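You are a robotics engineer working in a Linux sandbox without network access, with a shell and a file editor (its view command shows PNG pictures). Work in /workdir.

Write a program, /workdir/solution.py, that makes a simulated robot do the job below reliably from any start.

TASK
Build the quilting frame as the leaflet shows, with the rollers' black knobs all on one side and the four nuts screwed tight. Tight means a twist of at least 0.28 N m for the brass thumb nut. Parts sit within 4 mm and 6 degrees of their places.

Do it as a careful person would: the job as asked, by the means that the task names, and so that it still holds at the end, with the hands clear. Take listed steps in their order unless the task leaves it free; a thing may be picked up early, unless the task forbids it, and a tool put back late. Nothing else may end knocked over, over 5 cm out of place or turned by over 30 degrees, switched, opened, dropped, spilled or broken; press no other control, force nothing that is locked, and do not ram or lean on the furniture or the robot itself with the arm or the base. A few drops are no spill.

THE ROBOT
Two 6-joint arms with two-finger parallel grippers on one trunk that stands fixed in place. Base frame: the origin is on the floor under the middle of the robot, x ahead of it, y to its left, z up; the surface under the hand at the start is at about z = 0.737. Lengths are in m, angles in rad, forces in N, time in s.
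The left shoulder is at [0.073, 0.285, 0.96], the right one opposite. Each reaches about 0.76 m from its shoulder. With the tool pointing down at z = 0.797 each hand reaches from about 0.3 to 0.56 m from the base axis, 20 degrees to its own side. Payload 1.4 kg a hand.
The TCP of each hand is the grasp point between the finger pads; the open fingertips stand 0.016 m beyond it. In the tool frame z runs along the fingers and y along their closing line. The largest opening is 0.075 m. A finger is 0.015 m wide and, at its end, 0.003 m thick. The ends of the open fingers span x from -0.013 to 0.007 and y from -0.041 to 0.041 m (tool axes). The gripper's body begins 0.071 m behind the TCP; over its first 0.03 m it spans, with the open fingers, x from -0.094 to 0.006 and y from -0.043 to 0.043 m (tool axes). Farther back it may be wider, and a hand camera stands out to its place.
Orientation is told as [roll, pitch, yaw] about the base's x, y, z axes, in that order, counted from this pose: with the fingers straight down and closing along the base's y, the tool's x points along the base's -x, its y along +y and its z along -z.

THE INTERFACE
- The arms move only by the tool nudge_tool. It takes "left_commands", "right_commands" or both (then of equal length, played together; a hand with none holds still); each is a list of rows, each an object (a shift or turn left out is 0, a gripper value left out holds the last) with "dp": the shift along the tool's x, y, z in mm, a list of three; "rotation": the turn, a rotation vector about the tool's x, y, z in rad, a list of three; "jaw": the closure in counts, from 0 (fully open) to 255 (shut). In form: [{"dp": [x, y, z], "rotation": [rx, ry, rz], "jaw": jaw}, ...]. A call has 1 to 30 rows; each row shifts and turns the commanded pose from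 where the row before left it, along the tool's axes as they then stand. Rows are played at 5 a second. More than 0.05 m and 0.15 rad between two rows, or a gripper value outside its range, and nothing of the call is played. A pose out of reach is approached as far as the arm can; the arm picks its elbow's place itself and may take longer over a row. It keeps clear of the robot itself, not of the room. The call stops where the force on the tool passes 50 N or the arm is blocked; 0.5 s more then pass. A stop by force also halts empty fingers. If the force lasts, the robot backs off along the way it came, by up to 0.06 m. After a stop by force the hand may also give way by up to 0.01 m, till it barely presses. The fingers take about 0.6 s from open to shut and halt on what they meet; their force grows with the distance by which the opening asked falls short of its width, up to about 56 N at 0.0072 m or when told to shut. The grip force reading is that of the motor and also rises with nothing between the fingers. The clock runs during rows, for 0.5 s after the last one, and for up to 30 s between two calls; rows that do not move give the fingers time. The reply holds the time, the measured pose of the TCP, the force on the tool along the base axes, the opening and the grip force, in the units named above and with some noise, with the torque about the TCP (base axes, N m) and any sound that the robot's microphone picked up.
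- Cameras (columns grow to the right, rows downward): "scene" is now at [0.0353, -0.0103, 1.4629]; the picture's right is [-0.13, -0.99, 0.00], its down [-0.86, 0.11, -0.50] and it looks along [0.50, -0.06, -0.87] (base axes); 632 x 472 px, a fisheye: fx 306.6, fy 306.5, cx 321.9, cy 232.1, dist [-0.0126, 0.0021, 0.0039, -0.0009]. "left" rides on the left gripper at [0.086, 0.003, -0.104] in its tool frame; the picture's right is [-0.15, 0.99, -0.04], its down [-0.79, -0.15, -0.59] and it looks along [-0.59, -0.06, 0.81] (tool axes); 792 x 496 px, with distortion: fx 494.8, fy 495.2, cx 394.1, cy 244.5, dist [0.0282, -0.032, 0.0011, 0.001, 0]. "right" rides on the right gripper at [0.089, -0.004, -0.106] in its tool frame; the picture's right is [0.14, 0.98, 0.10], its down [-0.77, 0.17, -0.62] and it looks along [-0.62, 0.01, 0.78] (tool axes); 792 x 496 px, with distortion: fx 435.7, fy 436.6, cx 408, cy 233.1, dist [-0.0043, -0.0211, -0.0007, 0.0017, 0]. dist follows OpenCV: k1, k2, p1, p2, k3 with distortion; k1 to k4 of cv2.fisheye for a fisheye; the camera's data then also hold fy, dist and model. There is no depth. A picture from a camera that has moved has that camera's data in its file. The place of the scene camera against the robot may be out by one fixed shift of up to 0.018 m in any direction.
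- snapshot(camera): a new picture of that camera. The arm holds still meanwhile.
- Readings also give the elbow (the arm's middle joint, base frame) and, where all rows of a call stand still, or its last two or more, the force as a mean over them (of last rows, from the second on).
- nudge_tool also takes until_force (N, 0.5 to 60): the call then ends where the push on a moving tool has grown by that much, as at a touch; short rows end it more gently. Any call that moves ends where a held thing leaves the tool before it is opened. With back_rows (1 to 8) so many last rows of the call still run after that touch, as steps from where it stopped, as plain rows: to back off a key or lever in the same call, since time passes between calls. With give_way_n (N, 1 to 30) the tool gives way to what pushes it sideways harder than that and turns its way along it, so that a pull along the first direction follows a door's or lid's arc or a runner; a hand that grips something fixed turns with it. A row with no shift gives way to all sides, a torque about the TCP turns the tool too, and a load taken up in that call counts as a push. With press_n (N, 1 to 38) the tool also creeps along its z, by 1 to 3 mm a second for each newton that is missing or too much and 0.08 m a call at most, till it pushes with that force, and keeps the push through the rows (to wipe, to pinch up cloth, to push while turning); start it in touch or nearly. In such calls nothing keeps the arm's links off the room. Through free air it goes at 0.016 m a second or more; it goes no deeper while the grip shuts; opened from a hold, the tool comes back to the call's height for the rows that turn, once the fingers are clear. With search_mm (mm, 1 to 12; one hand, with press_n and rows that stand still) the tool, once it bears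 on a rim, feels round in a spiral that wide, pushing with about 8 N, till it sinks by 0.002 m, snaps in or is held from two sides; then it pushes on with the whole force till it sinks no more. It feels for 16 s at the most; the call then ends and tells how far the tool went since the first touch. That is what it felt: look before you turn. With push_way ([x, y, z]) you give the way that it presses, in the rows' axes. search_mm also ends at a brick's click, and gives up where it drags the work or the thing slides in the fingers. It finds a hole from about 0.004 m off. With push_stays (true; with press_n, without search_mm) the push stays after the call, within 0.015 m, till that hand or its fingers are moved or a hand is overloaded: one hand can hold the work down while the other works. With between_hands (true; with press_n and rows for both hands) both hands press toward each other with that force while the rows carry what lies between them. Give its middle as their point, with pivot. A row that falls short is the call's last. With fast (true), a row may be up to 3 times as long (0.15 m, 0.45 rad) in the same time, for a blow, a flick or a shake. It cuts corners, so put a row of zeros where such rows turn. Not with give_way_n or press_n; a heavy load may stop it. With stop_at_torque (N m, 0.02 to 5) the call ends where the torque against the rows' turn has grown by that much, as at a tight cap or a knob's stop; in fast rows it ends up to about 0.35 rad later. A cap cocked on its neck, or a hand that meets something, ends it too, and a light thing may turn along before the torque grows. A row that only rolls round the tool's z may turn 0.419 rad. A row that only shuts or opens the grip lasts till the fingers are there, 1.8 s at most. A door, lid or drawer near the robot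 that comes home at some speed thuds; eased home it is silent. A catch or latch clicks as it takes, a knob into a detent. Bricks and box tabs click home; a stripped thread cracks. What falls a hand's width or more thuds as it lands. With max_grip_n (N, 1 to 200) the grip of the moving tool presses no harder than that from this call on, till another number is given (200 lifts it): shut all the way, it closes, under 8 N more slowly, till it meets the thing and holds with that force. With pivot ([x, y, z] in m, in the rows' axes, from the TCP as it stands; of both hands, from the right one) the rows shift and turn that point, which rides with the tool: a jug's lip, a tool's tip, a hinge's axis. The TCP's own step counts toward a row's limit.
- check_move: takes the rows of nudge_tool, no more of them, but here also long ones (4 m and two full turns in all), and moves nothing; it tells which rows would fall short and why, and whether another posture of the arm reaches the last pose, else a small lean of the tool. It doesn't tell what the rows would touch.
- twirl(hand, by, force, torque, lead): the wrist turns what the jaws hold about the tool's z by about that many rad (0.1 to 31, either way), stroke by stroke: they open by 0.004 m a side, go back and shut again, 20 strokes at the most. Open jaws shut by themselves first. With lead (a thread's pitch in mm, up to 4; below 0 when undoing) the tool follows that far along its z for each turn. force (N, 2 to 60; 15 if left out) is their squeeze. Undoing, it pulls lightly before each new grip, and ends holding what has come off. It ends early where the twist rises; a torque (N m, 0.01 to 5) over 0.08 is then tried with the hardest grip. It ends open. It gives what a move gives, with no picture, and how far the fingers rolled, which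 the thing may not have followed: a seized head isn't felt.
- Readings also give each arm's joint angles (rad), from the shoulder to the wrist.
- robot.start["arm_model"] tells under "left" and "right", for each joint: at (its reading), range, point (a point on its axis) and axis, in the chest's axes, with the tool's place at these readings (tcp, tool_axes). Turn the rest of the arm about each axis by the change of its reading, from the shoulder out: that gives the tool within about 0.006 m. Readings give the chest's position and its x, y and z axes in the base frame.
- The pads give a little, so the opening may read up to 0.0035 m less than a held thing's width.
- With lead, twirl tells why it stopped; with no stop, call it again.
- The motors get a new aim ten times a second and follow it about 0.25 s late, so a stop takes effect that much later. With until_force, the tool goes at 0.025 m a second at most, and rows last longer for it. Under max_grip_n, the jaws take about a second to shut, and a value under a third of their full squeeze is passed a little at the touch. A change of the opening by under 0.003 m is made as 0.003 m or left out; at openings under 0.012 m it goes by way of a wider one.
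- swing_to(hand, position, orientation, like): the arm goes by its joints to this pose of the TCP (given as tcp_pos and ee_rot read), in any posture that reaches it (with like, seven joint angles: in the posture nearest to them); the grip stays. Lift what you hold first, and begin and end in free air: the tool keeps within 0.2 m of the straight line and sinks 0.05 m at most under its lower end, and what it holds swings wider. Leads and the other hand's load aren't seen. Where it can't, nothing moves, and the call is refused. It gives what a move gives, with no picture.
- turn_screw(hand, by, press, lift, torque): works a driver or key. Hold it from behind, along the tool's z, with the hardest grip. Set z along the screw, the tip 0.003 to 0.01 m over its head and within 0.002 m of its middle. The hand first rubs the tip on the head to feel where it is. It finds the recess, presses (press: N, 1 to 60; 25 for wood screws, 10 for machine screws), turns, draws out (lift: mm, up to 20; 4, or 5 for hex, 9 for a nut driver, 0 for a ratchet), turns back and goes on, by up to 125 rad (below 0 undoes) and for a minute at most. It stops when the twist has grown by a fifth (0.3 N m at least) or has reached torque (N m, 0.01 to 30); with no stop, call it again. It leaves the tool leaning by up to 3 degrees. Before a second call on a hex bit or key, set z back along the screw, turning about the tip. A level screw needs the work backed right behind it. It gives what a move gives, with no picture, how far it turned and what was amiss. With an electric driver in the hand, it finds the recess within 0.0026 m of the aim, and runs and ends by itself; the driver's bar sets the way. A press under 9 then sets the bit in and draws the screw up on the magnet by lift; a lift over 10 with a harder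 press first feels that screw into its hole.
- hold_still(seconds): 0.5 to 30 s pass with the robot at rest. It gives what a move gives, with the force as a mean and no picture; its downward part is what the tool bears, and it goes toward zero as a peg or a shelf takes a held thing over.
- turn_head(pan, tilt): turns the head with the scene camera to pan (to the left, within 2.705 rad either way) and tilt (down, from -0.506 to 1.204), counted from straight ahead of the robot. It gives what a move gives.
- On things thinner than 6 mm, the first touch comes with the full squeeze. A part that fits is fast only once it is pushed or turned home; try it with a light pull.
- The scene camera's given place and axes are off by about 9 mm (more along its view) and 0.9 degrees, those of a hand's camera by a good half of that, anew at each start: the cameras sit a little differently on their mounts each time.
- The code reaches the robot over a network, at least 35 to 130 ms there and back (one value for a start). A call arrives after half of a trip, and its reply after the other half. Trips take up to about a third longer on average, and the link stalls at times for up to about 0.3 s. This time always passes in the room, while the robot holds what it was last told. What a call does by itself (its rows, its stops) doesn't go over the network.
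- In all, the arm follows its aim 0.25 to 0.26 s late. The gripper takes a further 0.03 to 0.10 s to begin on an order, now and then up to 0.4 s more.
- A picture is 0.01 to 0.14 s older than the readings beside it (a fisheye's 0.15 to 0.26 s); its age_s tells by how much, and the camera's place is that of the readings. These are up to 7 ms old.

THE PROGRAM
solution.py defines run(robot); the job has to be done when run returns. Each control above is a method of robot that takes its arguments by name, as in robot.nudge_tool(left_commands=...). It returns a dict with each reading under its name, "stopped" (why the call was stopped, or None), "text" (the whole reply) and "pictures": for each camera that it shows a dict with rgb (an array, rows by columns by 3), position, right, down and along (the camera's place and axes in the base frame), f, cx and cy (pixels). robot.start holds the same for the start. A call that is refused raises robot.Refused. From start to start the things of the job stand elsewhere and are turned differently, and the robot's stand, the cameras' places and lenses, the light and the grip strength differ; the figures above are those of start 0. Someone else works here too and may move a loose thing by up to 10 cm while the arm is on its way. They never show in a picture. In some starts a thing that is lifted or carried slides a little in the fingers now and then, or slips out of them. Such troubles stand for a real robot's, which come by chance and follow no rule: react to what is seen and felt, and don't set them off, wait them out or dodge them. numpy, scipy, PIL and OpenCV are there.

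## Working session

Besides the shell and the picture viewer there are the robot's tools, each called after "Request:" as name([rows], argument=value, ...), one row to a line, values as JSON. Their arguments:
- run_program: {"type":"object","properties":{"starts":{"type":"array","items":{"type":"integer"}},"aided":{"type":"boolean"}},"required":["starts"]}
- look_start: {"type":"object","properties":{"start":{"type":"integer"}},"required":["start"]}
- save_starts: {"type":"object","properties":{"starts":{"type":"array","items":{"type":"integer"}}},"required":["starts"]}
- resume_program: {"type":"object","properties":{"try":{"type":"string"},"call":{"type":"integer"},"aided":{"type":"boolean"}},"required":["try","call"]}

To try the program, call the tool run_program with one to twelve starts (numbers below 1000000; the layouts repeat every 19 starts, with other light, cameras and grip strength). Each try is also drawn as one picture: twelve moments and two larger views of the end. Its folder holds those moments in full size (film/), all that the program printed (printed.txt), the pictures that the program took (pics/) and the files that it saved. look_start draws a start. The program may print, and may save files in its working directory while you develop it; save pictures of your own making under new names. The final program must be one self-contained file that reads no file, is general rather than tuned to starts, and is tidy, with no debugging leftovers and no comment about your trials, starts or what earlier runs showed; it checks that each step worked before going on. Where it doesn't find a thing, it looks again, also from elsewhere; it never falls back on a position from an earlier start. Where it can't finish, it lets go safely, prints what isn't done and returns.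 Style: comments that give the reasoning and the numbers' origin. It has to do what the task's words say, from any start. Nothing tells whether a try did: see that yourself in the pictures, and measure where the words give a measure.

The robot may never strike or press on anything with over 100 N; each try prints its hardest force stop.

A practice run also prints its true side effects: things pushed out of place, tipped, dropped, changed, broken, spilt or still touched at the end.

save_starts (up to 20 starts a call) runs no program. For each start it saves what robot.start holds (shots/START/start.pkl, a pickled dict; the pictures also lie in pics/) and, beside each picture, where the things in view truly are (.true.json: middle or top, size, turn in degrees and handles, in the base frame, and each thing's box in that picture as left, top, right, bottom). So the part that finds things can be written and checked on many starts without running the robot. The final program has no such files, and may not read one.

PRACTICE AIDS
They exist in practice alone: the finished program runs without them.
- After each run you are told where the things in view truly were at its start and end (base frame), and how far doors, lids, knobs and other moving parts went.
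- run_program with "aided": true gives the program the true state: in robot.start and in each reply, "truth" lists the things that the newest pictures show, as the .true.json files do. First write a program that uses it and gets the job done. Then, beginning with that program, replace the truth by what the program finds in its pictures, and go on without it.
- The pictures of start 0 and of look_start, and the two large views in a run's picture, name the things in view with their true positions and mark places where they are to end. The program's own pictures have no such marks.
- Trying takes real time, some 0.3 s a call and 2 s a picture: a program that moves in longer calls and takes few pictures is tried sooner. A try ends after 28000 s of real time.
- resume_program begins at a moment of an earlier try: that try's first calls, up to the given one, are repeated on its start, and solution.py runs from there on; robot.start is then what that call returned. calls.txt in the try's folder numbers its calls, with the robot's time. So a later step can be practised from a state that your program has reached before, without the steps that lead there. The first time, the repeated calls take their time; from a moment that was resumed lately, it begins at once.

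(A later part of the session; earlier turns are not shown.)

```bash
cd /workdir && cat src/d_world.py
```

```text
# ------------------------------------------------------------------------------------------
# The estimate of the scene
# ------------------------------------------------------------------------------------------
KIT = dict(board=1, base=1, leg=4, rail=2, roller=3, keeper=2, nut=4)
# A part in its place shows about 0.8 of its edges, one a few mm off 0.65, a wrong place 0.25.
GOOD_MATCH, CLEAR_MATCH = .55, .76


def spread(shift, height, tilt, yaw):
    """Standard deviations of a pose from mm and degrees."""
    return np.array([shift * MM, shift * MM, height * MM, tilt * DEG, tilt * DEG, yaw * DEG])


def root_of(covariance):
    """L with L L' = covariance, leaving out the directions that are fixed."""
    values, vectors = np.linalg.eigh(covariance)
    free = values > 1e-13
    return vectors[:, free] * np.sqrt(values[free])


class World:
    """Kalman filter over the kit's scale, the head camera's error, both arms' errors and every
    part's pose."""
    SCALE, HEAD = 0, slice(1, 7)

    def __init__(self, link):
        self.link, self.rng = link, np.random.default_rng(0)
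        n = len(ARM_ERRORS)
        self.arms = [Arm(link, name, slice(7 + i * n, 7 + (i + 1) * n))
                     for i, name in enumerate(('left', 'right'))]
        kinds = [kind for kind, count in KIT.items() for _ in range(count)]
        first = 7 + 2 * n
        self.bodies = [Body(kind, slice(first + 6 * i, first + 6 * i + 6)) for i, kind in enumerate(kinds)]
        self.board, self.base = self.bodies[:2]
        self.scale, self.head = .965, np.zeros(6)
        self.P = np.diag(np.r_[.03, spread(9, 13, .7, .7), ARM_ERRORS, ARM_ERRORS,
                               np.zeros(6 * len(kinds))] ** 2)

    # --- book-keeping
    @property
    def mm(self):
        """One millimetre of the kit's drawing, in metres."""
        return self.scale * MM

    def known(self, kind=None):
        return [b for b in self.bodies if b.relative is not None and kind in (None, b.kind)]

    def missing(self, kind):
        return [b for b in self.bodies if b.relative is None and b.kind == kind]

    def on(self, parent, relative):
        """Pose in the base frame of a pose on a part, whose lengths go with the kit's scale."""
        if parent is None:
            return relative
        factor = 1 if isinstance(parent, Arm) else self.scale
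        return parent.pose @ pose(relative[:3, :3], relative[:3, 3] * factor)

    def other(self, arm):
        return self.arms[arm is self.arms[0]]

    def where(self, place):
        """A place's pose, moved along with the parts that it rests on."""
        offsets = [(s.part.relative - s.relative)[:3, 3] * [1, 1, 0] for s in place.supports if s.part]
        return self.on(place.parent, shifted(place.relative, np.mean(offsets or [0 * EZ], 0)))

    def floors(self, points):
        """The height of the table, the board or the base under each point."""
        heights = np.full(len(points), self.board.pose[2, 3] - BOARD_SIZE[2] * self.mm)
        for body, size in ((self.board, BOARD_SIZE), (self.base, BASE_SIZE)):
            if body.relative is not None:
                inside = abs(apply(inverse(body.pose), points)) < np.array(size) * self.mm / 2
                heights[inside[:, 0] & inside[:, 1]] = body.pose[2, 3]
        return heights

    def rest(self, kind, M):
        """M lowered or raised till a part there rests on what is under most of it."""
        points = apply(M, SKINS[kind] * self.scale)
        return shifted(M, EZ * (np.median(self.floors(points)) - points[:, 2].min()))

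    def refresh(self):
        for arm in self.arms:
            arm.pose = arm.fingers.pose = arm.true_pose(arm.q)
        for body in self.known():
            body.pose, body.scale = self.on(body.parent, body.relative), self.scale

    def put(self, body, parent, M, deviations):
        """Believe that a body is at M, carried by parent; deviations are in the parent's axes."""
        self.refresh()
        relative = M if parent is None else inverse(parent.pose) @ M
        factor = self.scale if isinstance(parent, Body) else 1
        self.forget(body)
        body.parent, body.relative = parent, pose(relative[:3, :3], relative[:3, 3] / factor)
        self.loosen(body, deviations)
        self.refresh()

    def forget(self, body):
        body.parent = body.relative = None
        self.P[body.slot, :] = self.P[:, body.slot] = 0

    def loosen(self, body, deviations):
        self.P[body.slot, body.slot] += np.diag(np.square(deviations))

    def change(self, x):
        self.scale += x[self.SCALE]
        self.head = self.head + x[self.HEAD]
        for arm in self.arms:
            arm.errors = arm.errors + x[arm.slot]
        for body in self.known():
            body.relative = nudged(body.relative, x[body.slot])
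        self.refresh()

    def save(self):
        return (self.scale, self.head, self.P.copy(), [a.errors for a in self.arms],
                [(b.parent, b.relative) for b in self.bodies])

    def restore(self, saved):
        self.scale, self.head, P, errors, places = saved
        self.P = P.copy()
        for arm, e in zip(self.arms, errors):
            arm.errors = e
        for body, (parent, relative) in zip(self.bodies, places):
            body.parent, body.relative = parent, relative
        self.refresh()

    # --- how the state moves what a picture shows
    def twist(self, thing):
        """Twist of an arm's or a body's origin for each state."""
        J = np.zeros((6, len(self.P)))
        if isinstance(thing, Arm):
            J[:, thing.slot] = thing.error_jacobian()
            return J
        axes = np.eye(3)
        if thing.parent is not None:
            axes, r = thing.parent.pose[:3, :3], thing.pose[:3, 3] - thing.parent.pose[:3, 3]
            J = lever(r) @ self.twist(thing.parent)
            if isinstance(thing.parent, Body):
                J[:3, self.SCALE] += r / self.scale
        if thing.slot:
            J[:, thing.slot] = lever(np.zeros(3), axes)
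        return J

    def aim_camera(self, picture):
        """Set a picture's true pose; returns its twist for each state."""
        arm = picture.arm
        if arm is None:
            picture.pose = picture.read @ nudged(np.eye(4), self.head)
            J = np.zeros((6, len(self.P)))
            J[:, self.HEAD] = lever(np.zeros(3), picture.read[:3, :3])
            return J
        picture.pose = arm.pose @ nudged(arm.camera, arm.errors[CAMERA])
        J = lever(picture.pose[:3, 3] - arm.pose[:3, 3]) @ self.twist(arm)
        J[:, arm.slot][:, CAMERA] = lever(np.zeros(3), arm.pose[:3, :3])
        return J

    def scenery(self, picture):
        """All that can show in a picture; the arms are rough blocks that only hide things."""
        bodies = self.known() + [DECK]
        for arm in self.arms:
            if arm is picture.arm:
                bodies.append(arm.fingers)
                continue
            joints = arm.chain(arm.q)[1]
            hand = Body('robot', solids=[box([-40, 0, -90], [120, 140, 220], UNKNOWN),
                                         box([60, 0, -115], [100, 50, 50], UNKNOWN)])
            hand.pose = arm.pose
            bodies.append(hand)
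            for a, b in zip(joints[1:4], joints[2:5]):
                limb = Body('robot', solids=[box([0, 0, 0], [norm(b - a) / MM + 90, 100, 100], UNKNOWN)])
                limb.pose = pose(Rotation.align_vectors([b - a], [EX])[0].as_matrix(), (a + b) / 2)
                bodies.append(limb)
        return bodies

    def predict(self, picture, scenery, wanted):
        """The edges of the wanted bodies, and their pixel shifts for each state."""
        camera = self.aim_camera(picture)
        edges = Edges(picture, scenery, wanted)
        motion = np.zeros((len(edges.body), 2, len(self.P)))
        for i in np.unique(edges.body):
            body, k = scenery[i], edges.body == i
            r, slope = edges.points[k] - body.pose[:3, 3], edges.slope[k]
            relative = self.twist(body) - lever(body.pose[:3, 3] - picture.pose[:3, 3]) @ camera
            motion[k] = np.concatenate([slope, np.cross(r[:, None], slope)], 2) @ relative
            if body.slot:
                motion[k, :, self.SCALE] += np.einsum('nij,nj->ni', slope, r) / self.scale
        return edges, motion

    def fit(self, picture, scenery, wanted, attempt=0):
        """One Kalman update from the edges of the wanted bodies; sets their match and seen."""
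        L = root_of(self.P)
        z = np.zeros(L.shape[1])  # the change so far, in units of the prior's spread
        for body in wanted:
            body.match = body.seen = 0.0
        for stage in ('wide', 'rough', 'fine')[0 if attempt else 1:]:
            edges, motion = self.predict(picture, scenery, wanted)
            if len(motion) < 8:
                self.change(-L @ z)
                return
            if stage == 'wide':
                step = edges.search(picture, motion @ L, self.rng, signed=attempt % 2)
            else:
                A = np.einsum('ni,nij->nj', edges.normals, motion) @ L
                sigmas = np.array([4, 3, 2.5, 2, 1.5] if stage == 'rough' else [2, 1.5, 1.2, 1.2])
                sigmas = sigmas * (.6 if picture.fisheye else 1)
                offsets, weights = edges.candidates(picture, int(2.5 * sigmas[0]) + 1)
                step = np.zeros(len(z))
                for i, sigma in enumerate(sigmas):
                    found, belief = nearest_edges(offsets, weights, A @ step, sigma)
                    if stage == 'fine' and i >= 2:
                        belief = belief * self.judge(scenery, edges, belief)
                    # Neighbouring points share their errors, so none counts as better than 2 px.
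                    w = belief / max(sigma, 2.0) ** 2
                    information = A.T @ (A * w[:, None]) + np.eye(len(z))
                    step = np.linalg.solve(information, A.T @ (w * found) - z)
            z = z + step
            self.change(L @ step)
        self.P = L @ np.linalg.solve(information, L.T)
        self.aim_camera(picture)

    @staticmethod
    def judge(scenery, edges, belief):
        """Rate each body by the share of its edges found, and say which points to trust.  A bar
        that is off lengthwise still shows its long edges, so its worst direction counts too."""
        trusted = np.zeros(len(belief), bool)
        for i in np.unique(edges.body):
            body, k = scenery[i], edges.body == i
            strength = edges.strength[k]
            ways = np.einsum('ni,nij->nj', edges.normals[k], edges.slope[k]) @ body.pose[:3, :3]
            weight = strength[:, None] * ways ** 2 / (ways ** 2).sum(1, keepdims=True)
            share = belief[k] @ strength / strength.sum()
            worst = ((belief[k] @ weight + 2 * share) / (weight.sum(0) + 2)).min()
            body.match, body.seen = (share + 2 * worst) / 3, strength.sum()
            trusted[k] = body.match > GOOD_MATCH - .1
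        return trusted

    def fit_best(self, picture, scenery, wanted, tries):
        """Fit from where the bodies are believed to be; unless that is convincing, also from
        wide searches.  Leaves the best fit, or no change if none is any good; returns its match."""
        before, best = self.save(), None
        for attempt in range(tries + 1):
            self.restore(before)
            self.fit(picture, scenery, wanted, attempt)
            seen = sum(b.seen for b in wanted)
            score = sum(b.match * b.seen for b in wanted) / (seen + 1)
            if best is None or score > best[0]:
                best = score, self.save(), [(b.match, b.seen) for b in wanted]
            if best[0] > CLEAR_MATCH or seen == 0:
                break
        self.restore(best[1] if best[0] > GOOD_MATCH - .12 else before)
        for body, (match, seen) in zip(wanted, best[2]):
            body.match, body.seen = match, seen
        return best[0]

    # --- looking
    def snapshot(self, arm=None):
        name = arm.name if arm else 'scene'
        picture = Picture(self.link.call('snapshot', camera=name)['pictures'][name], arm)
        if arm:
            arm.read(picture.read)
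            arm.fingers.solids = finger_shapes(arm.opening)
        self.refresh()
        self.aim_camera(picture)
        return picture

    def doubt(self, body):
        """Roughly how far a body's ends may be from where they are believed, in m."""
        variance = np.diag(self.P)[body.slot]
        return np.sqrt(variance[:3].sum() + .06 ** 2 * variance[3:].sum())

    def age(self, arm, loaded):
        """Between pictures half of an arm's remainder fades and a new share comes in; a larger
        one if the hand presses on something, which bends the arm by a millimetre or two."""
        k = np.arange(len(self.P))[arm.slot][REMAINDER]
        arm.errors = arm.errors.copy()
        arm.errors[REMAINDER] /= 2
        self.P[k, :] /= 2
        self.P[:, k] /= 2
        self.P[k, k] += ARM_ERRORS[REMAINDER] ** 2 * (6 if loaded else .75) + arm.errors[REMAINDER] ** 2
        self.refresh()

    def family(self, body):
        return [b for b in self.known() if body in (b, b.parent)]

    def absorb(self, picture, suspects=None, loaded=False):
        """Update everything from a picture.  The camera is fixed first, on what is well known,
        then each doubtful part is sought by itself.  suspects: for parts that may have slipped
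        or been moved, how far to seek them unless they show clearly where they were."""
        scenery, arm, suspects = self.scenery(picture), picture.arm, suspects or {}
        if arm:
            self.age(arm, loaded)
            match = self.fit_best(picture, scenery, [arm.fingers], 0 if arm.calibrated else 8)
            arm.calibrated |= match > GOOD_MATCH
        else:
            self.P[self.HEAD, self.HEAD] += np.diag(spread(.5, .5, .1, .1) ** 2)
        groups = [self.family(b) for b in self.known()[1:] if b in suspects or self.doubt(b) > 3 * MM]
        steady = [b for b in self.known() if not any(b in group for group in groups)]
        self.fit_best(picture, scenery, steady, 3)
        for group in groups:
            before = self.save()
            match = self.fit_best(picture, scenery, group, 3)
            if group[0] in suspects and match < CLEAR_MATCH:
                stayed, marks = self.save(), [(b.match, b.seen) for b in group]
                self.restore(before)
                self.loosen(group[0], suspects[group[0]])
                if self.fit_best(picture, scenery, group, 8) < max(match + .05, GOOD_MATCH):
                    self.restore(stayed)
                    for body, mark in zip(group, marks):
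                        body.match, body.seen = mark
        self.aim_camera(picture)

    def look(self, arm=None, suspects=None, loaded=False):
        picture = self.snapshot(arm)
        self.absorb(picture, suspects, loaded)
        return picture
```

```bash
cd /workdir && cat src/e_find.py
```

```text
# ------------------------------------------------------------------------------------------
# Finding things whose place is unknown
# ------------------------------------------------------------------------------------------
TABLE_HEIGHT = .737  # as told, to within a centimetre or so; the filter refines it


class PlanView:
    """A picture redrawn as seen from above on a level plane; rows go along y, columns along x."""
    CELL = 2 * MM

    def __init__(self, picture, middle, half):
        x, y = np.meshgrid(*(np.arange(-h, h, self.CELL) for h in half))
        points = np.stack([x, y, 0 * x], -1) + middle
        pixels = picture.project(points)
        shown = picture.inside(pixels, 2) & ((points - picture.pose[:3, 3]) @ picture.pose[:3, 2] > .03)
        shown[:2, :2] |= not shown.any()
        window = np.ix_(shown.any(1), shown.any(0))
        self.points, self.shown = points[window], shown[window]
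        self.colours = cv2.blur(picture.colours(pixels[window]), (3, 3))

    def sweep(self, image, yaws, rate):
        """Best rating and its yaw for each cell; rate sees the image with that yaw along its rows."""
        h, w = image.shape[:2]
        best, best_yaw = np.full((h, w), -np.inf, np.float32), np.zeros((h, w))
        for yaw in yaws:
            c, s = abs(np.cos(yaw)), abs(np.sin(yaw))
            size = int(w * c + h * s) + 2, int(w * s + h * c) + 2
            A = cv2.getRotationMatrix2D((w / 2, h / 2), yaw / DEG, 1)
            A[:, 2] += (np.array(size) - (w, h)) / 2
            rating = rate(cv2.warpAffine(image, A, size, borderMode=cv2.BORDER_REPLICATE))
            rating = cv2.warpAffine(rating, A, (w, h), flags=cv2.INTER_LINEAR | cv2.WARP_INVERSE_MAP)
            best_yaw[rating > best] = yaw
            best = np.maximum(best, rating)
        return np.where(self.shown, best, -np.inf), best_yaw

    def peaks(self, rating, yaws, count):
        tops = np.argwhere((rating == cv2.dilate(rating, np.ones((13, 13)))) & (rating > 0))
        tops = sorted(map(tuple, tops), key=lambda cell: -rating[cell])[:count]
        return [(rating[cell], self.points[cell], yaws[cell]) for cell in tops]


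def slid(image, dx, dy):
    """The image's values at an offset, in cells, from each cell."""
    return np.roll(image, (-round(dy), -round(dx)), (0, 1))


def strangeness(colours, ground):
    """From 0 to 1, how unlike the ground about it each cell of a ground is, by the measure of
    that ground's own grain."""
    residual = colours - np.median(colours[ground], 0)
    odd = ((residual / [.08, .08, .4]) ** 2).sum(2)
    for _ in range(3):
        weight = (ground / (1 + (odd / 8) ** 2))[..., None]
        residual = colours - cv2.blur(weight * colours, (45, 45)) / (cv2.blur(weight, (45, 45))[..., None] + 1e-9)
        grain = np.cov(residual[ground].T, aweights=weight[ground][:, 0]) + np.diag([.006, .006, .03]) ** 2
        odd = (residual @ np.linalg.inv(grain) * residual).sum(2)
    return odd / (odd + 16)


def kin(colours, material, slack):
    """Whether colours, counted from the mat's, are about as near to a material's as to any other."""
    colours = np.minimum(colours, COLOURS[BRASS][1])
    misses = {m: norm((colours - c) * [1, 1, .2], axis=-1) for m, c in COLOURS.items()}
    return misses[material] < np.min(list(misses.values()), 0) + slack


def rate_oblong(image, length, width):
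    """How much more an image holds in a rectangle of this size (cells) than beside it and than
    beyond its ends; the grain, a rim or a shadow's edge goes on there."""
    along, across = int(length * .48) * 2 + 1, int(width * .45) * 2 + 1
    strips, caps = cv2.blur(image, (along, 3)), cv2.blur(image, (7, across))
    sides = sum(slid(strips, 0, k * (width / 2 + 6)) for k in (-1, 1))
    ends = sum(slid(caps, k * (length / 2 + 7), 0) for k in (-1, 1))
    return cv2.blur(image, (along, across)) - .3 * np.maximum(sides, ends) - .1 * (sides + ends)


# Length and width (mm) of what stands out of each part as it lies.
FOOTPRINTS = dict(rail=(BAR_LENGTH, RAIL_HEIGHT), keeper=(BAR_LENGTH, BAR_WIDTH - 2), leg=(LEG_BODY + TENON, LEG_SIDE),
                  roller=(ROLLER_BODY - 20, ROLLER_DIAMETER), nut=(NUT_DIAMETER, NUT_DIAMETER))
# The ways it can lie: its turn, and how far its footprint's middle then is from its origin (mm).
ATTITUDES = dict(
    leg=[(k * np.pi / 2 * EY, k * (LEG_BODY - TENON / 2) / 2) for k in (1, -1)],
    rail=[(k * np.pi / 2 * EX, 0) for k in (0, 1, -1, 2)],
    keeper=[(k * np.pi / 2 * EX, 0) for k in (0, 1)],
    roller=[(k * np.pi * EZ, 0) for k in (0, 1)],
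    nut=[(k * np.pi * EX, 0) for k in (0, 1)])


class Finder:
    """Proposes poses from a plan view and lets the filter's edge fit judge them."""

    def __init__(self, world):
        self.world, self.mat_colours, self.newest = world, {}, (None, None)

    def right_colour(self, picture, body):
        """Whether what shows in a body's place has its colour."""
        scenery, eye = self.world.scenery(picture), picture.pose[:3, 3]
        points = apply(body.pose, SKINS[body.kind] * .7 * self.world.scale)
        _, owner, material, _ = cast(scenery, eye, points - eye)
        pixels = picture.project(points[(owner // 100 == scenery.index(body)) & (material == body.solids[0].material)])
        pixels = pixels[picture.inside(pixels)]
        return len(pixels) > 8 and kin(np.median(picture.colours(pixels[None])[0], 0) - self.mat_colours[picture.arm],
                                       body.solids[0].material, .02)

    def unexplained(self, picture):
        """A plan view at half a lying part's height, how strange each of its cells looks, and
        where a ground should show.  Also notes the mat's colour, which tells the camera's cast."""
        w, eye = self.world, picture.pose[:3, 3]
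        view = PlanView(picture, w.board.pose[:3, 3] + .006 * EZ, (.33, .66))
        _, owner, _, normal = cast(w.scenery(picture), eye, view.points.reshape(-1, 3) - eye)
        owner = np.where(view.shown.ravel() & (normal[:, 2] > .9), owner, 0).reshape(view.shown.shape)
        strange, bare = np.zeros(owner.shape), np.zeros(owner.shape, bool)
        for which in (-1, 1, 100):  # the table, the mat, the base
            ground = cv2.erode(np.uint8(owner == which), np.ones((3, 3))) > 0
            if ground.sum() > 500:
                strange, bare = strange + ground * strangeness(view.colours, ground), bare | ground
                if which == 1:
                    self.mat_colours[picture.arm] = np.median(view.colours[ground], 0)
        return view, strange, bare

    def board(self, picture):
        """The blue mat is colder than the table around it and than the base on it."""
        w, view = self.world, PlanView(picture, [.5, 0, TABLE_HEIGHT + BOARD_SIZE[2] * MM], (.4, .8))

        def rate(warmth):
            def total(length, width):
                size = tuple(int(v * w.mm / view.CELL / 2) * 2 + 1 for v in (length, width))
                return cv2.blur(warmth, size, borderType=cv2.BORDER_REPLICATE) * length * width, length * width
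            (outer, n2), (mat, n1) = total(BOARD_SIZE[0] + 30, BOARD_SIZE[1] + 30), total(*BOARD_SIZE[:2])
            base, n0 = total(*BASE_SIZE[:2])
            base = slid(base, BASE_X * w.mm / view.CELL, 0)
            return (outer - mat) / (n2 - n1) + base / n0 - 2 * (mat - base) / (n1 - n0)

        warmth = view.colours[..., :2].sum(2)
        warmth = np.clip(warmth - np.percentile(warmth[view.shown], 2), 0, .45)
        for _, point, yaw in view.peaks(*view.sweep(warmth, np.arange(-20, 21, 1.5) * DEG, rate), 3):
            before = w.save()
            w.put(w.board, None, flat(point, yaw), spread(10, 10, 0, 2))
            w.put(w.base, w.board, w.on(w.board, flat([BASE_X * MM, 0, BASE_SIZE[2] * MM])), spread(4, 0, 0, 1))
            if w.fit_best(picture, w.scenery(picture), [w.board, w.base], 9) > GOOD_MATCH:
                return True
            w.restore(before)
        return False

    def proposals(self, picture, kind):
        """Spots and yaws at which something like a part shows, the likeliest first."""
        w = self.world
        if self.newest[0] is not picture:
            self.newest = picture, self.unexplained(picture)
        view, strange, bare = self.newest[1]
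        if picture.arm not in self.mat_colours:
            return []
        coloured = kin(view.colours - self.mat_colours[picture.arm], SHAPES[kind][0].material, .06)
        image = np.float32(np.where(bare, strange * (.5 + .5 * coloured), .25))
        length, width = np.array(FOOTPRINTS[kind]) * w.mm / view.CELL
        rating, yaws = view.sweep(image, np.arange(0, np.pi, 4.5 / length), lambda i: rate_oblong(i, length, width))
        # Far from the board it is more likely the leaflet or the floor that looks strange.
        away = box_distance(apply(inverse(w.board.pose), view.points.reshape(-1, 3)), *w.board.bounds)
        rating = rating - np.clip(4 * (away - .05), 0, .3).reshape(rating.shape)
        return [(point, yaw) for value, point, yaw in view.peaks(rating, yaws, 30) if value > .2]

    def explained(self, point):
        """Whether a part is known to lie at a point."""
        return any(box_distance(apply(inverse(b.pose), [point]) / b.scale, *b.bounds)[0] < .006
                   for b in self.world.known()[2:])

    def attitudes(self, picture, kind, point, yaw):
        """For each way of lying, the pose of a part whose middle shows at a point."""
        w, eye, poses = self.world, picture.pose[:3, 3], []
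        for vector, offset in ATTITUDES[kind]:
            M = pose(turn(yaw * EZ) @ turn(vector), point)
            for _ in range(2):  # slide along the ray to the height at which it rests
                middle = eye + (point - eye) * (M[2, 3] - eye[2]) / (point[2] - eye[2])
                M = w.rest(kind, pose(M[:3, :3], middle - turn(yaw * EZ)[:, 0] * offset * w.mm))
            poses.append(M)
        return poses

    def choose(self, picture, body, poses, deviations, needed, tries=2):
        """Put a body at the one of these poses that matches best, if well enough."""
        w = self.world
        before, best = w.save(), (0, w.save())
        for M in poses:
            w.restore(before)
            w.put(body, w.board, M, deviations)
            match = w.fit_best(picture, w.scenery(picture), [body], tries)
            score = (match - .5) * np.sqrt(body.seen)
            print('         try', body.kind, M[:2, 3].round(2).tolist(), round(match, 2), round(body.seen), self.right_colour(picture, body), round(w.doubt(body) * 1000, 1))
            if match > needed and body.seen > 12 and score > best[0] and self.right_colour(picture, body):
                best = score, w.save()
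        w.restore(best[1])
        w.aim_camera(picture)

    def parts(self, picture):
        """Seek all missing parts in a hand's picture."""
        w = self.world
        for kind in (kind for kind in FOOTPRINTS if w.missing(kind)):
            spots = (spot for spot in self.proposals(picture, kind) if not self.explained(spot[0]))
            for spot in itertools.islice(spots, len(w.missing(kind)) + 2):
                poses = self.attitudes(picture, kind, *spot)
                outline = apply(poses[0], SKINS[kind] * w.scale)
                if w.missing(kind) and picture.inside(picture.project(outline), 0).mean() > .97:
                    leans = np.ptp(w.floors(outline)) > MM  # it lies across the board's or the base's rim
                    deviations = spread(5, .5 + 3 * leans, 6 * leans, 0 if kind == 'nut' else 2.5)
                    self.choose(picture, w.missing(kind)[0], poses, deviations, .62, 3 + 3 * leans)
```

```bash
cd /workdir && cat src/f_plan.py
```

```text
# ------------------------------------------------------------------------------------------
# Clearance
# ------------------------------------------------------------------------------------------
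def skin(corners, spacing):
    """Points all over the faces of a block."""
    C = np.reshape(corners, (2, 2, 2, 3))
    weights = []
    for axis in range(3):
        count = int(norm(np.diff(C, axis=axis), axis=3).max() / spacing) + 2
        weights.append(np.linspace([1, 0], [0, 1], count))
    grid = np.einsum('ia,jb,kc,abcx->ijkx', *weights, C)
    outer = np.ones(grid.shape[:3], bool)
    outer[1:-1, 1:-1, 1:-1] = False
    return grid[outer]


def hand_balls(arm):
    """The shut hand as balls: middles, radii, and which way each moves as the jaws open.  The
    radii hold a margin, 2 mm at the fingertips and more farther back, where errors are larger."""
    fingers = [skin(s.corners, (5 + 2 * (i % 3)) * MM) for i, s in enumerate(finger_shapes(0)[:6])]
    palm = skin(box([-44, 0, -72], [102, 86, 20], UNKNOWN).corners, 9 * MM)
    balls = [[-44, 0, z, 36 if z > -170 else 55] for z in range(-100, -261, -20)]   # motors
    balls += [[x, arm.side * x / 15, -120, 7] for x in range(-10, 81, 10)]          # camera's stalk
    balls += [[90, arm.side * 6, -121, 13], [*apply(arm.camera, [0, 0, -.015]) / MM, 9]]
    balls = np.array(balls) * MM
    points = np.vstack([*fingers, palm, balls[:, :3]])
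    radii = np.r_[np.zeros(len(points) - len(balls)), balls[:, 3]]
    sides = np.concatenate([np.full(len(f), 1 if i > 2 else -1) for i, f in enumerate(fingers)])
    return (points, radii + 2 * MM + .03 * norm(points - EZ * FINGER_TIP * MM, axis=1),
            np.r_[sides, np.zeros(len(points) - len(sides))])


SKINS = {kind: np.vstack([skin(box(s.middle / MM, 2 * s.half / MM, UNKNOWN).corners, 10 * MM)
                          for s in solids if s.material != HOLE])
         for kind, solids in SHAPES.items() if kind != 'board'}


def box_distance(points, middle, half, axis=None):
    """Signed distance to a box, or to the cylinder about one of its axes."""
    d = abs(points - middle)
    if axis is None:
        d = d - half
    else:
        d = np.c_[d[:, axis] - half[axis], np.hypot(d[:, axis - 1], d[:, axis - 2]) - half[axis - 1]]
    return np.sqrt((d.clip(0) ** 2).sum(1)) + d.max(1).clip(None, 0)


def segment_distance(points, a, b):
    share = np.clip((points - a) @ (b - a) / ((b - a) @ (b - a)), 0, 1)
    return norm(points - a - share[:, None] * (b - a), axis=1)


# ------------------------------------------------------------------------------------------
# Planning
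# ------------------------------------------------------------------------------------------
FAR = .04            # clearances beyond this make no difference
NUT_OPENING = .042   # leaves 8 mm on each side of a nut while the hand swings back


class Grip:
    """The tool's pose on a part, the width between the pads, and the opening to come with."""

    def __init__(self, relative, width, opening, cost):
        self.relative, self.width, self.opening, self.cost = relative, width, opening, cost


class Place:
    """Where a part can be put: on a parent, entered from so many mm above.  A part that is set
    down on an edge then falls over to its landing."""

    def __init__(self, kind, parent, relative, entry=0, supports=(), landing=None):
        self.kind, self.parent, self.relative = kind, parent, relative
        self.entry, self.supports, self.landing = entry, supports, landing or self
        self.part, self.tight = None, False

    @property
    def done(self):
        return self.tight if self.kind == 'nut' else self.part is not None


def symmetries(kind):
    """The turns of a part about its origin that make no difference to the frame."""
    round_about = np.arange(24) * 15 * DEG
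    vectors = dict(leg=np.outer(round_about[::6], EZ), rail=[0 * EZ, np.pi * EZ],
                   keeper=[0 * EZ, np.pi * EZ, np.pi * EX, np.pi * EY],
                   roller=np.outer(round_about, EX), nut=np.outer(round_about, EZ))[kind]
    return [pose(turn(v)) for v in vectors]


def pinches(kind):
    """Where pads can take a part: closing line, middle (mm), width, room to add, and cost."""
    angles = np.arange(12) * 15 * DEG
    if kind == 'leg':
        return ([(way, [0, 0, z], LEG_SIDE, 22, (66 - z) / 100) for way in (EX, EY) for z in (66, 60, 52)]
                + [(turn(a * EZ) @ EX, [0, 0, LEG_BODY + 22], 7.5, 24, 1.0) for a in angles])
    if kind == 'roller':
        return [(turn(a * EX) @ EY, [x, 0, 0], ROLLER_DIAMETER, 13, abs(x - 8) / 60)
                for a in angles for x in (-32, 8, 48)]
    if kind == 'nut':
        return ([(turn(a * EZ) @ EX, [0, 0, 0], NUT_DIAMETER, 18, 0) for a in angles]
                + [(EZ, [0, 0, 0], NUT_HEIGHT, 18, 1.0)])
    height = RAIL_HEIGHT if kind == 'rail' else KEEPER_HEIGHT
    found = [(way, [x, 0, 0], width, room, (x / 40) ** 2 + 6 / room - .3) for x in (-55, -21, 0, 21, 55)
             for way, width in ((EY, BAR_WIDTH), (EZ, height)) for room in (20, 9)]
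    if kind == 'rail':  # by a tooth, the fingers in two notches: for a rail that lies far and crosswise
        found += [(EX, [x, 0, 0], NOTCH_PITCH - NOTCH_WIDTH, 9, 1.5) for x in (-21, 21)]
    return found


class Planner:
    """Chooses arms, grips and ways so that all is in reach and nothing gets touched."""

    def __init__(self, world):
        self.world = world
        self.balls = {arm: hand_balls(arm) for arm in world.arms}

    def gap(self, points, radii, skip=()):
        """Least distance from some balls to the parts, the table, the leaflet and the robot's deck."""
        w = self.world
        local = apply(inverse(w.board.pose), points)
        d = np.minimum.reduce([
            local[:, 2] + BOARD_SIZE[2] * w.mm,
            box_distance(local, [.55, 0, 0], [.3, .45, .26]),           # the leaflet stands in here
            box_distance(points, [0, 0, .82], [.165, .44, .03]) - .02,  # the robot keeps 2 cm off it
            box_distance(points, [-.04, 0, 1], [.06, .06, .6], 2)])     # the head's mast
        gap = min(FAR, (d - radii).min())
        radii = np.broadcast_to(radii, len(points))
        for body in w.known():
            if body in skip or isinstance(body.parent, Arm):
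                continue
            local = apply(inverse(body.pose), points) / w.scale
            near = box_distance(local, *body.bounds) * w.scale - radii < gap
            for solid in body.solids if near.any() else ():
                if solid.material != HOLE:
                    d = box_distance(local[near], solid.middle, solid.half, solid.axis)
                    gap = min(gap, (d * w.scale - radii[near]).min())
        return gap

    def hand_gap(self, arm, q, M, opening, skip=(), load=None):
        """Clearance of a hand at M and of its load, from all things and both arms."""
        points, radii, sides = self.balls[arm]
        points = points + np.outer(sides * opening / 2, EY)
        outer = (points[:, 2] > -.09) | (points[:, 0] > 0)  # all but the wrist itself
        if load:
            carried = apply(load.relative, SKINS[load.kind] * self.world.scale)
            points, radii = np.vstack([points, carried]), np.r_[radii, np.zeros(len(carried))]
            outer = np.r_[outer, np.ones(len(carried), bool)]
        points = apply(M, points)
        gap = self.gap(points, radii, skip)
        other = self.world.other(arm)
        own, far = arm.chain(q)[1], other.chain(other.q)[1]
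        limbs = [(own[1] - .1 * EZ, own[1], .07), (own[1], own[2], .055), (far[1] - .1 * EZ, far[2], .07),
                 (far[2], far[3], .07), (far[4], other.pose[:3, 3], .08),
                 (far[5], apply(other.pose, other.camera[:3, 3]), .04)]
        return min(gap, *((segment_distance(points[outer], a, b) - radii[outer]).min() - r for a, b, r in limbs))

    def strain(self, arm, M, rise, margin=.07):
        """Cost of working at M for the joints, with room to rise; infinite if out of reach."""
        if M[2, 2] > -.2 or arm.room(arm.solve(shifted(M, .03 * unit(arm.points[1] - M[:3, 3])))) < -.15:
            return np.inf
        room = arm.room(arm.reach(M))
        if room > 0 and rise:
            room = min(room, arm.room(arm.reach(shifted(M, rise * EZ))) + .03)
        return (max(0, .3 - room) / .2) ** 2 if room > margin else np.inf

    def crowding(self, arm, M, opening, rise, skip=(), slack=0.0):
        """Cost of the nearness of things at M and above; infinite if something is in the way."""
        q = arm.reach(M)
        gaps = [self.hand_gap(arm, q, shifted(M, h * EZ), opening, skip) for h in (0, .006, rise / 2, rise, .05)]
        if min(gaps) < -slack:
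            return np.inf
        # What lies under the fingertips is always near, so judge by the gaps higher up.
        return .6 * max(0, 1 - gaps[1] / .006) + .6 * max(0, 1 - gaps[-1] / .02)

    def grips(self, kind, M):
        """All grips worth trying on a part that lies at M."""
        mm, found = self.world.mm, []
        corners = np.vstack([s.corners for s in SHAPES[kind]]) * self.world.scale
        for way, middle, width, room, cost in pinches(kind):
            middle, down = np.array(middle) * mm, -M[2, :3]
            lean = abs(down @ way)
            if lean > (.9 if kind == 'roller' else .6):
                continue
            down = unit(down - (down @ way) * way)
            # The fingertips end 3 mm short of the part's underside, or of a notch's floor.
            extent = (corners - middle) * ([0, 1, 1] if kind in ('rail', 'keeper', 'roller') else 1)
            floor = (NOTCH_DEPTH - RAIL_HEIGHT / 2) * mm if way is EX and kind == 'rail' else (extent @ down).max()
            depth = min(floor - 3 * MM, 9 * MM if kind == 'roller' else FINGER_TIP * MM)
            for y, tilt in itertools.product((way, -way), np.arange(-30, 76, 7.5) * DEG):
                z = turn(-y * tilt) @ down
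                x = np.cross(y, z)
                lowest = FINGER_TIP * (z @ down) + max(FINGER_FRONT * (x @ down), -3 * (x @ down))
                # The pad's middle over the stretch that meets the part goes onto the part's middle.
                pad = 2 * MM * x + max(0, FINGER_TIP * MM - 2 * MM - depth) * z
                p = middle - pad + (pad @ down + depth - lowest * MM) * down
                # A tilt of about 15 degrees lets the camera see a whole bar, and under a nut.
                found.append(Grip(pose(np.c_[x, y, z], p), width * mm, width * mm + room * MM,
                                  cost + (tilt - 15 * DEG) ** 2 + lean ** 2))
        return found

    def goals(self, place):
        M = self.world.where(place)
        return [M @ S for S in symmetries(place.kind)]

    def transfer(self, part, place, at=None, limit=np.inf):
        """The cheapest (cost, arm, grip) that takes a part to a place in one grip, or None.
        at: plan as if the part lay there."""
        actual, part.pose = part.pose, part.pose if at is None else at
        rise, options, memo = place.entry * self.world.mm + .012, [], {}

        def once(function, arm, M, *more):
            key = (function.__name__, arm.side, (M.round(3) + 0.0).tobytes(), *more)
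            if key not in memo:
                memo[key] = function(arm, M, *more)
            return memo[key]

        goals = self.goals(place)
        for arm, grip in itertools.product(self.world.arms, self.grips(part.kind, part.pose)):
            cost = grip.cost + self.strain(arm, part.pose @ grip.relative, .025)
            for goal in goals if cost < limit else ():
                M = goal @ grip.relative
                options.append((cost + once(self.strain, arm, M, rise) + (1 + M[2, 2]) / 2, arm, grip, goal))
        best = None
        for cost, arm, grip, goal in sorted(options, key=lambda option: option[0]):
            if cost >= limit:
                break
            cost += once(self.crowding, arm, part.pose @ grip.relative, grip.opening, .025)
            if cost < limit:
                cost += once(self.crowding, arm, goal @ grip.relative, grip.opening, rise, (part,))
            if cost < limit:
                limit, best = cost, (cost, arm, grip)
        part.pose = actual
        return best

    def best_turn(self, arm, place, opening):
        """Which of its symmetries suits the part in a hand best at a place; None if none does."""
        M, rise = self.world.where(place), place.entry * self.world.mm + .012
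        grip, best = inverse(arm.held.relative), (np.inf, None)
        for S in symmetries(place.kind):
            cost = self.strain(arm, M @ S @ grip, rise, .03) + np.arccos(-(M @ S @ grip)[2, 2]) ** 2
            if cost < best[0]:
                cost += self.crowding(arm, M @ S @ grip, opening, rise, slack=.005)
            if cost < best[0]:
                best = cost, S
        return best[1]

    def free_spots(self, part, arms, roll, short=0.0):
        """Places on the mat or the base to lay a part down, the handiest for these arms first.
        It is to lie rolled by an angle about its x axis, and may be let go short of that."""
        w, spots = self.world, []

        def place(M, landing=None):
            relative = inverse(w.board.pose) @ M
            return Place(part.kind, w.board, pose(relative[:3, :3], relative[:3, 3] / w.scale), landing=landing)

        yaws = np.arange(-150, 181, 30) if roll or short else [0] if part.kind == 'nut' else np.arange(-60, 91, 30)
        for x, y, yaw in itertools.product(np.arange(-.13, .14, .026), np.arange(-.35, .26, .025), yaws):
            M = w.on(w.board, pose(turn(yaw * DEG * EZ) @ turn(roll * EX), [x, y, 0]))
            ways, along = [M[:2, 3] - arm.foot for arm in arms], M[:2, 2 if part.kind in ('leg', 'nut') else 0]
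            spots.append((sum(((norm(way) - .42) / .12) ** 2 + 1 - (unit(way) @ along) ** 2 for way in ways), M))
        tried = []
        for _, M in sorted(spots, key=lambda spot: spot[0]):
            M = w.rest(part.kind, M)
            around = apply(M, SKINS[part.kind] * w.scale)
            if any(norm(difference(M, N) * [1, 1, 1, .06, .06, .06]) < .05 for N in tried):
                continue
            if np.ptp(w.floors(around)) < MM and self.gap(around + .012 * EZ, 0, (part,)) > .0115:
                tried.append(M)
                # On its edge a part is let go 6 mm high, which the lower finger needs to open.
                tipped = shifted(w.rest(part.kind, M @ pose(turn(short * EX))), .006 * EZ)
                yield place(tipped, place(M)) if short else place(M)

    def relay(self, part, place, spots, limit):
        """The cheapest (cost, arm, grip, spot) to pass a part on by way of some spot, or None.
        A spot from which it takes yet more steps is dear, the more so the less upright."""
        best = None
        for spot in spots:
            first = self.transfer(part, spot, limit=limit)
            if first:
                lies = self.world.where(spot.landing)
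                second = self.transfer(part, place, lies, limit - first[0]) or [20 - 10 * lies[2, 2]]
                if first[0] + second[0] < limit:
                    limit = first[0] + second[0]
                    best = (limit, *first[1:], spot)
                if second[0] < .7:
                    break
        return best

    def strokes(self, nut, seat):
        """How to turn a nut down to its seat: arm, tilt, and the yaws at which a stroke begins and
        ends.  Far studs take a tilted hand, which keeps the elbow bent enough to steer well."""
        best = (-np.inf, None)
        for arm, tilt in itertools.product(self.world.arms, np.arange(10, 56, 5) * DEG):
            out, run = seat[:2, 3] - arm.foot, []
            for yaw in np.arctan2(out[1], out[0]) + np.arange(-100, 101, 5) * DEG:
                M = self.nut_grip(seat, yaw, tilt)
                strain = self.strain(arm, M, .012)
                if strain > 1.2 or self.hand_gap(arm, arm.reach(M), M, NUT_OPENING, (nut,)) < 0:
                    run = []
                    continue
                run = [(start, max(worst, strain)) for start, worst in run] + [(yaw, strain)]
                for start, worst in run[:-8]:
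                    merit = np.log(yaw - start) - .6 * worst - .3 * tilt
                    if merit > best[0]:
                        best = merit, (arm, tilt, yaw, start)
        if best[1] is None:
            raise Trouble('no hand can turn a nut on this stud')
        return best[1]

    def nut_grip(self, nut_pose, yaw, tilt):
        """The fingertips' lowest corners 3.5 mm above a nut's underside, beside its axis."""
        M = tool_pose([0, 0, 0], yaw, tilt)
        pad, corner = apply(M, [PADS, np.array([FINGER_FRONT, 0, FINGER_TIP]) * MM])
        bottom = nut_pose[:3, 3] - EZ * NUT_HEIGHT / 2 * self.world.mm
        return shifted(M, bottom - [pad[0], pad[1], corner[2] - 3.5 * MM])

    def way(self, arm, goal):
        """Joint readings that lead to a true pose clear of everything: up, across and down, no
        higher than needed, so that a part that slips has less far to fall."""
        ends = [arm.q, arm.reach(goal, .02)]
        if ends[1] is None:
            raise Trouble(f'the {arm.name} arm does not reach {goal[:3, 3].round(3)}')
        poses = [arm.true_pose(q) for q in ends]
        least = min(0, *(self.hand_gap(arm, q, M, arm.opening, load=arm.held) for q, M in zip(ends, poses)))
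        best = (-np.inf, None)
        for height, inward in itertools.product((0, .1, .14, .18, .22, .27, .33), (0, .07)):
            corners = [self.raised(arm, q, M, self.world.board.pose[2, 3] + height, inward * bool(height))
                       for q, M in zip(ends, poses)]
            path, worst = self.eased(arm, [ends[0], *corners, ends[1]]), 0
            for q in path:
                M = arm.true_pose(q)
                gap = self.hand_gap(arm, q, M, arm.opening, load=arm.held)
                # The arm cuts corners at speed: 25 mm to spare, less only near the ends.
                spare = min(.025, *(.25 * norm(difference(M, end) * [1, 1, 1, .15, .15, .15]) for end in poses))
                worst = min(worst, gap + .004 - spare) if gap > least - .003 else -np.inf
                if worst <= best[0]:
                    break
            if worst > best[0]:
                best = worst, path
            if worst >= 0:
                break
        if best[1] is None:
            raise Trouble(f'no free way for the {arm.name} arm')
        return best[1]

    @staticmethod
    def raised(arm, q, M, height, inward):
        """The posture with the tool lifted to a height; by the shoulder alone if out of reach."""
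        out = np.r_[M[:2, 3] - arm.foot, 0]
        rise = max(0, height - M[2, 3])
        lifted = arm.reach(shifted(M, rise * EZ - inward * unit(out) * np.sign(norm(out) - .38)))
        return q - np.eye(6)[1] * min(rise / norm(out), q[1]) if lifted is None else lifted

    @staticmethod
    def eased(arm, corners):
        """Rows through some postures, at most about 28 mm apart and shorter toward each end."""
        path = []
        for a, b in zip(corners, corners[1:]):
            length = max(norm(arm.chain(a)[0][:3, 3] - arm.chain(b)[0][:3, 3]), .25 * abs(b - a).max())
            count = int(np.ceil(length / .018))
            path += [a + (b - a) * (1 - np.cos(np.pi * (i + 1) / count)) / 2 for i in range(count)]
        return path or [corners[-1]]
```

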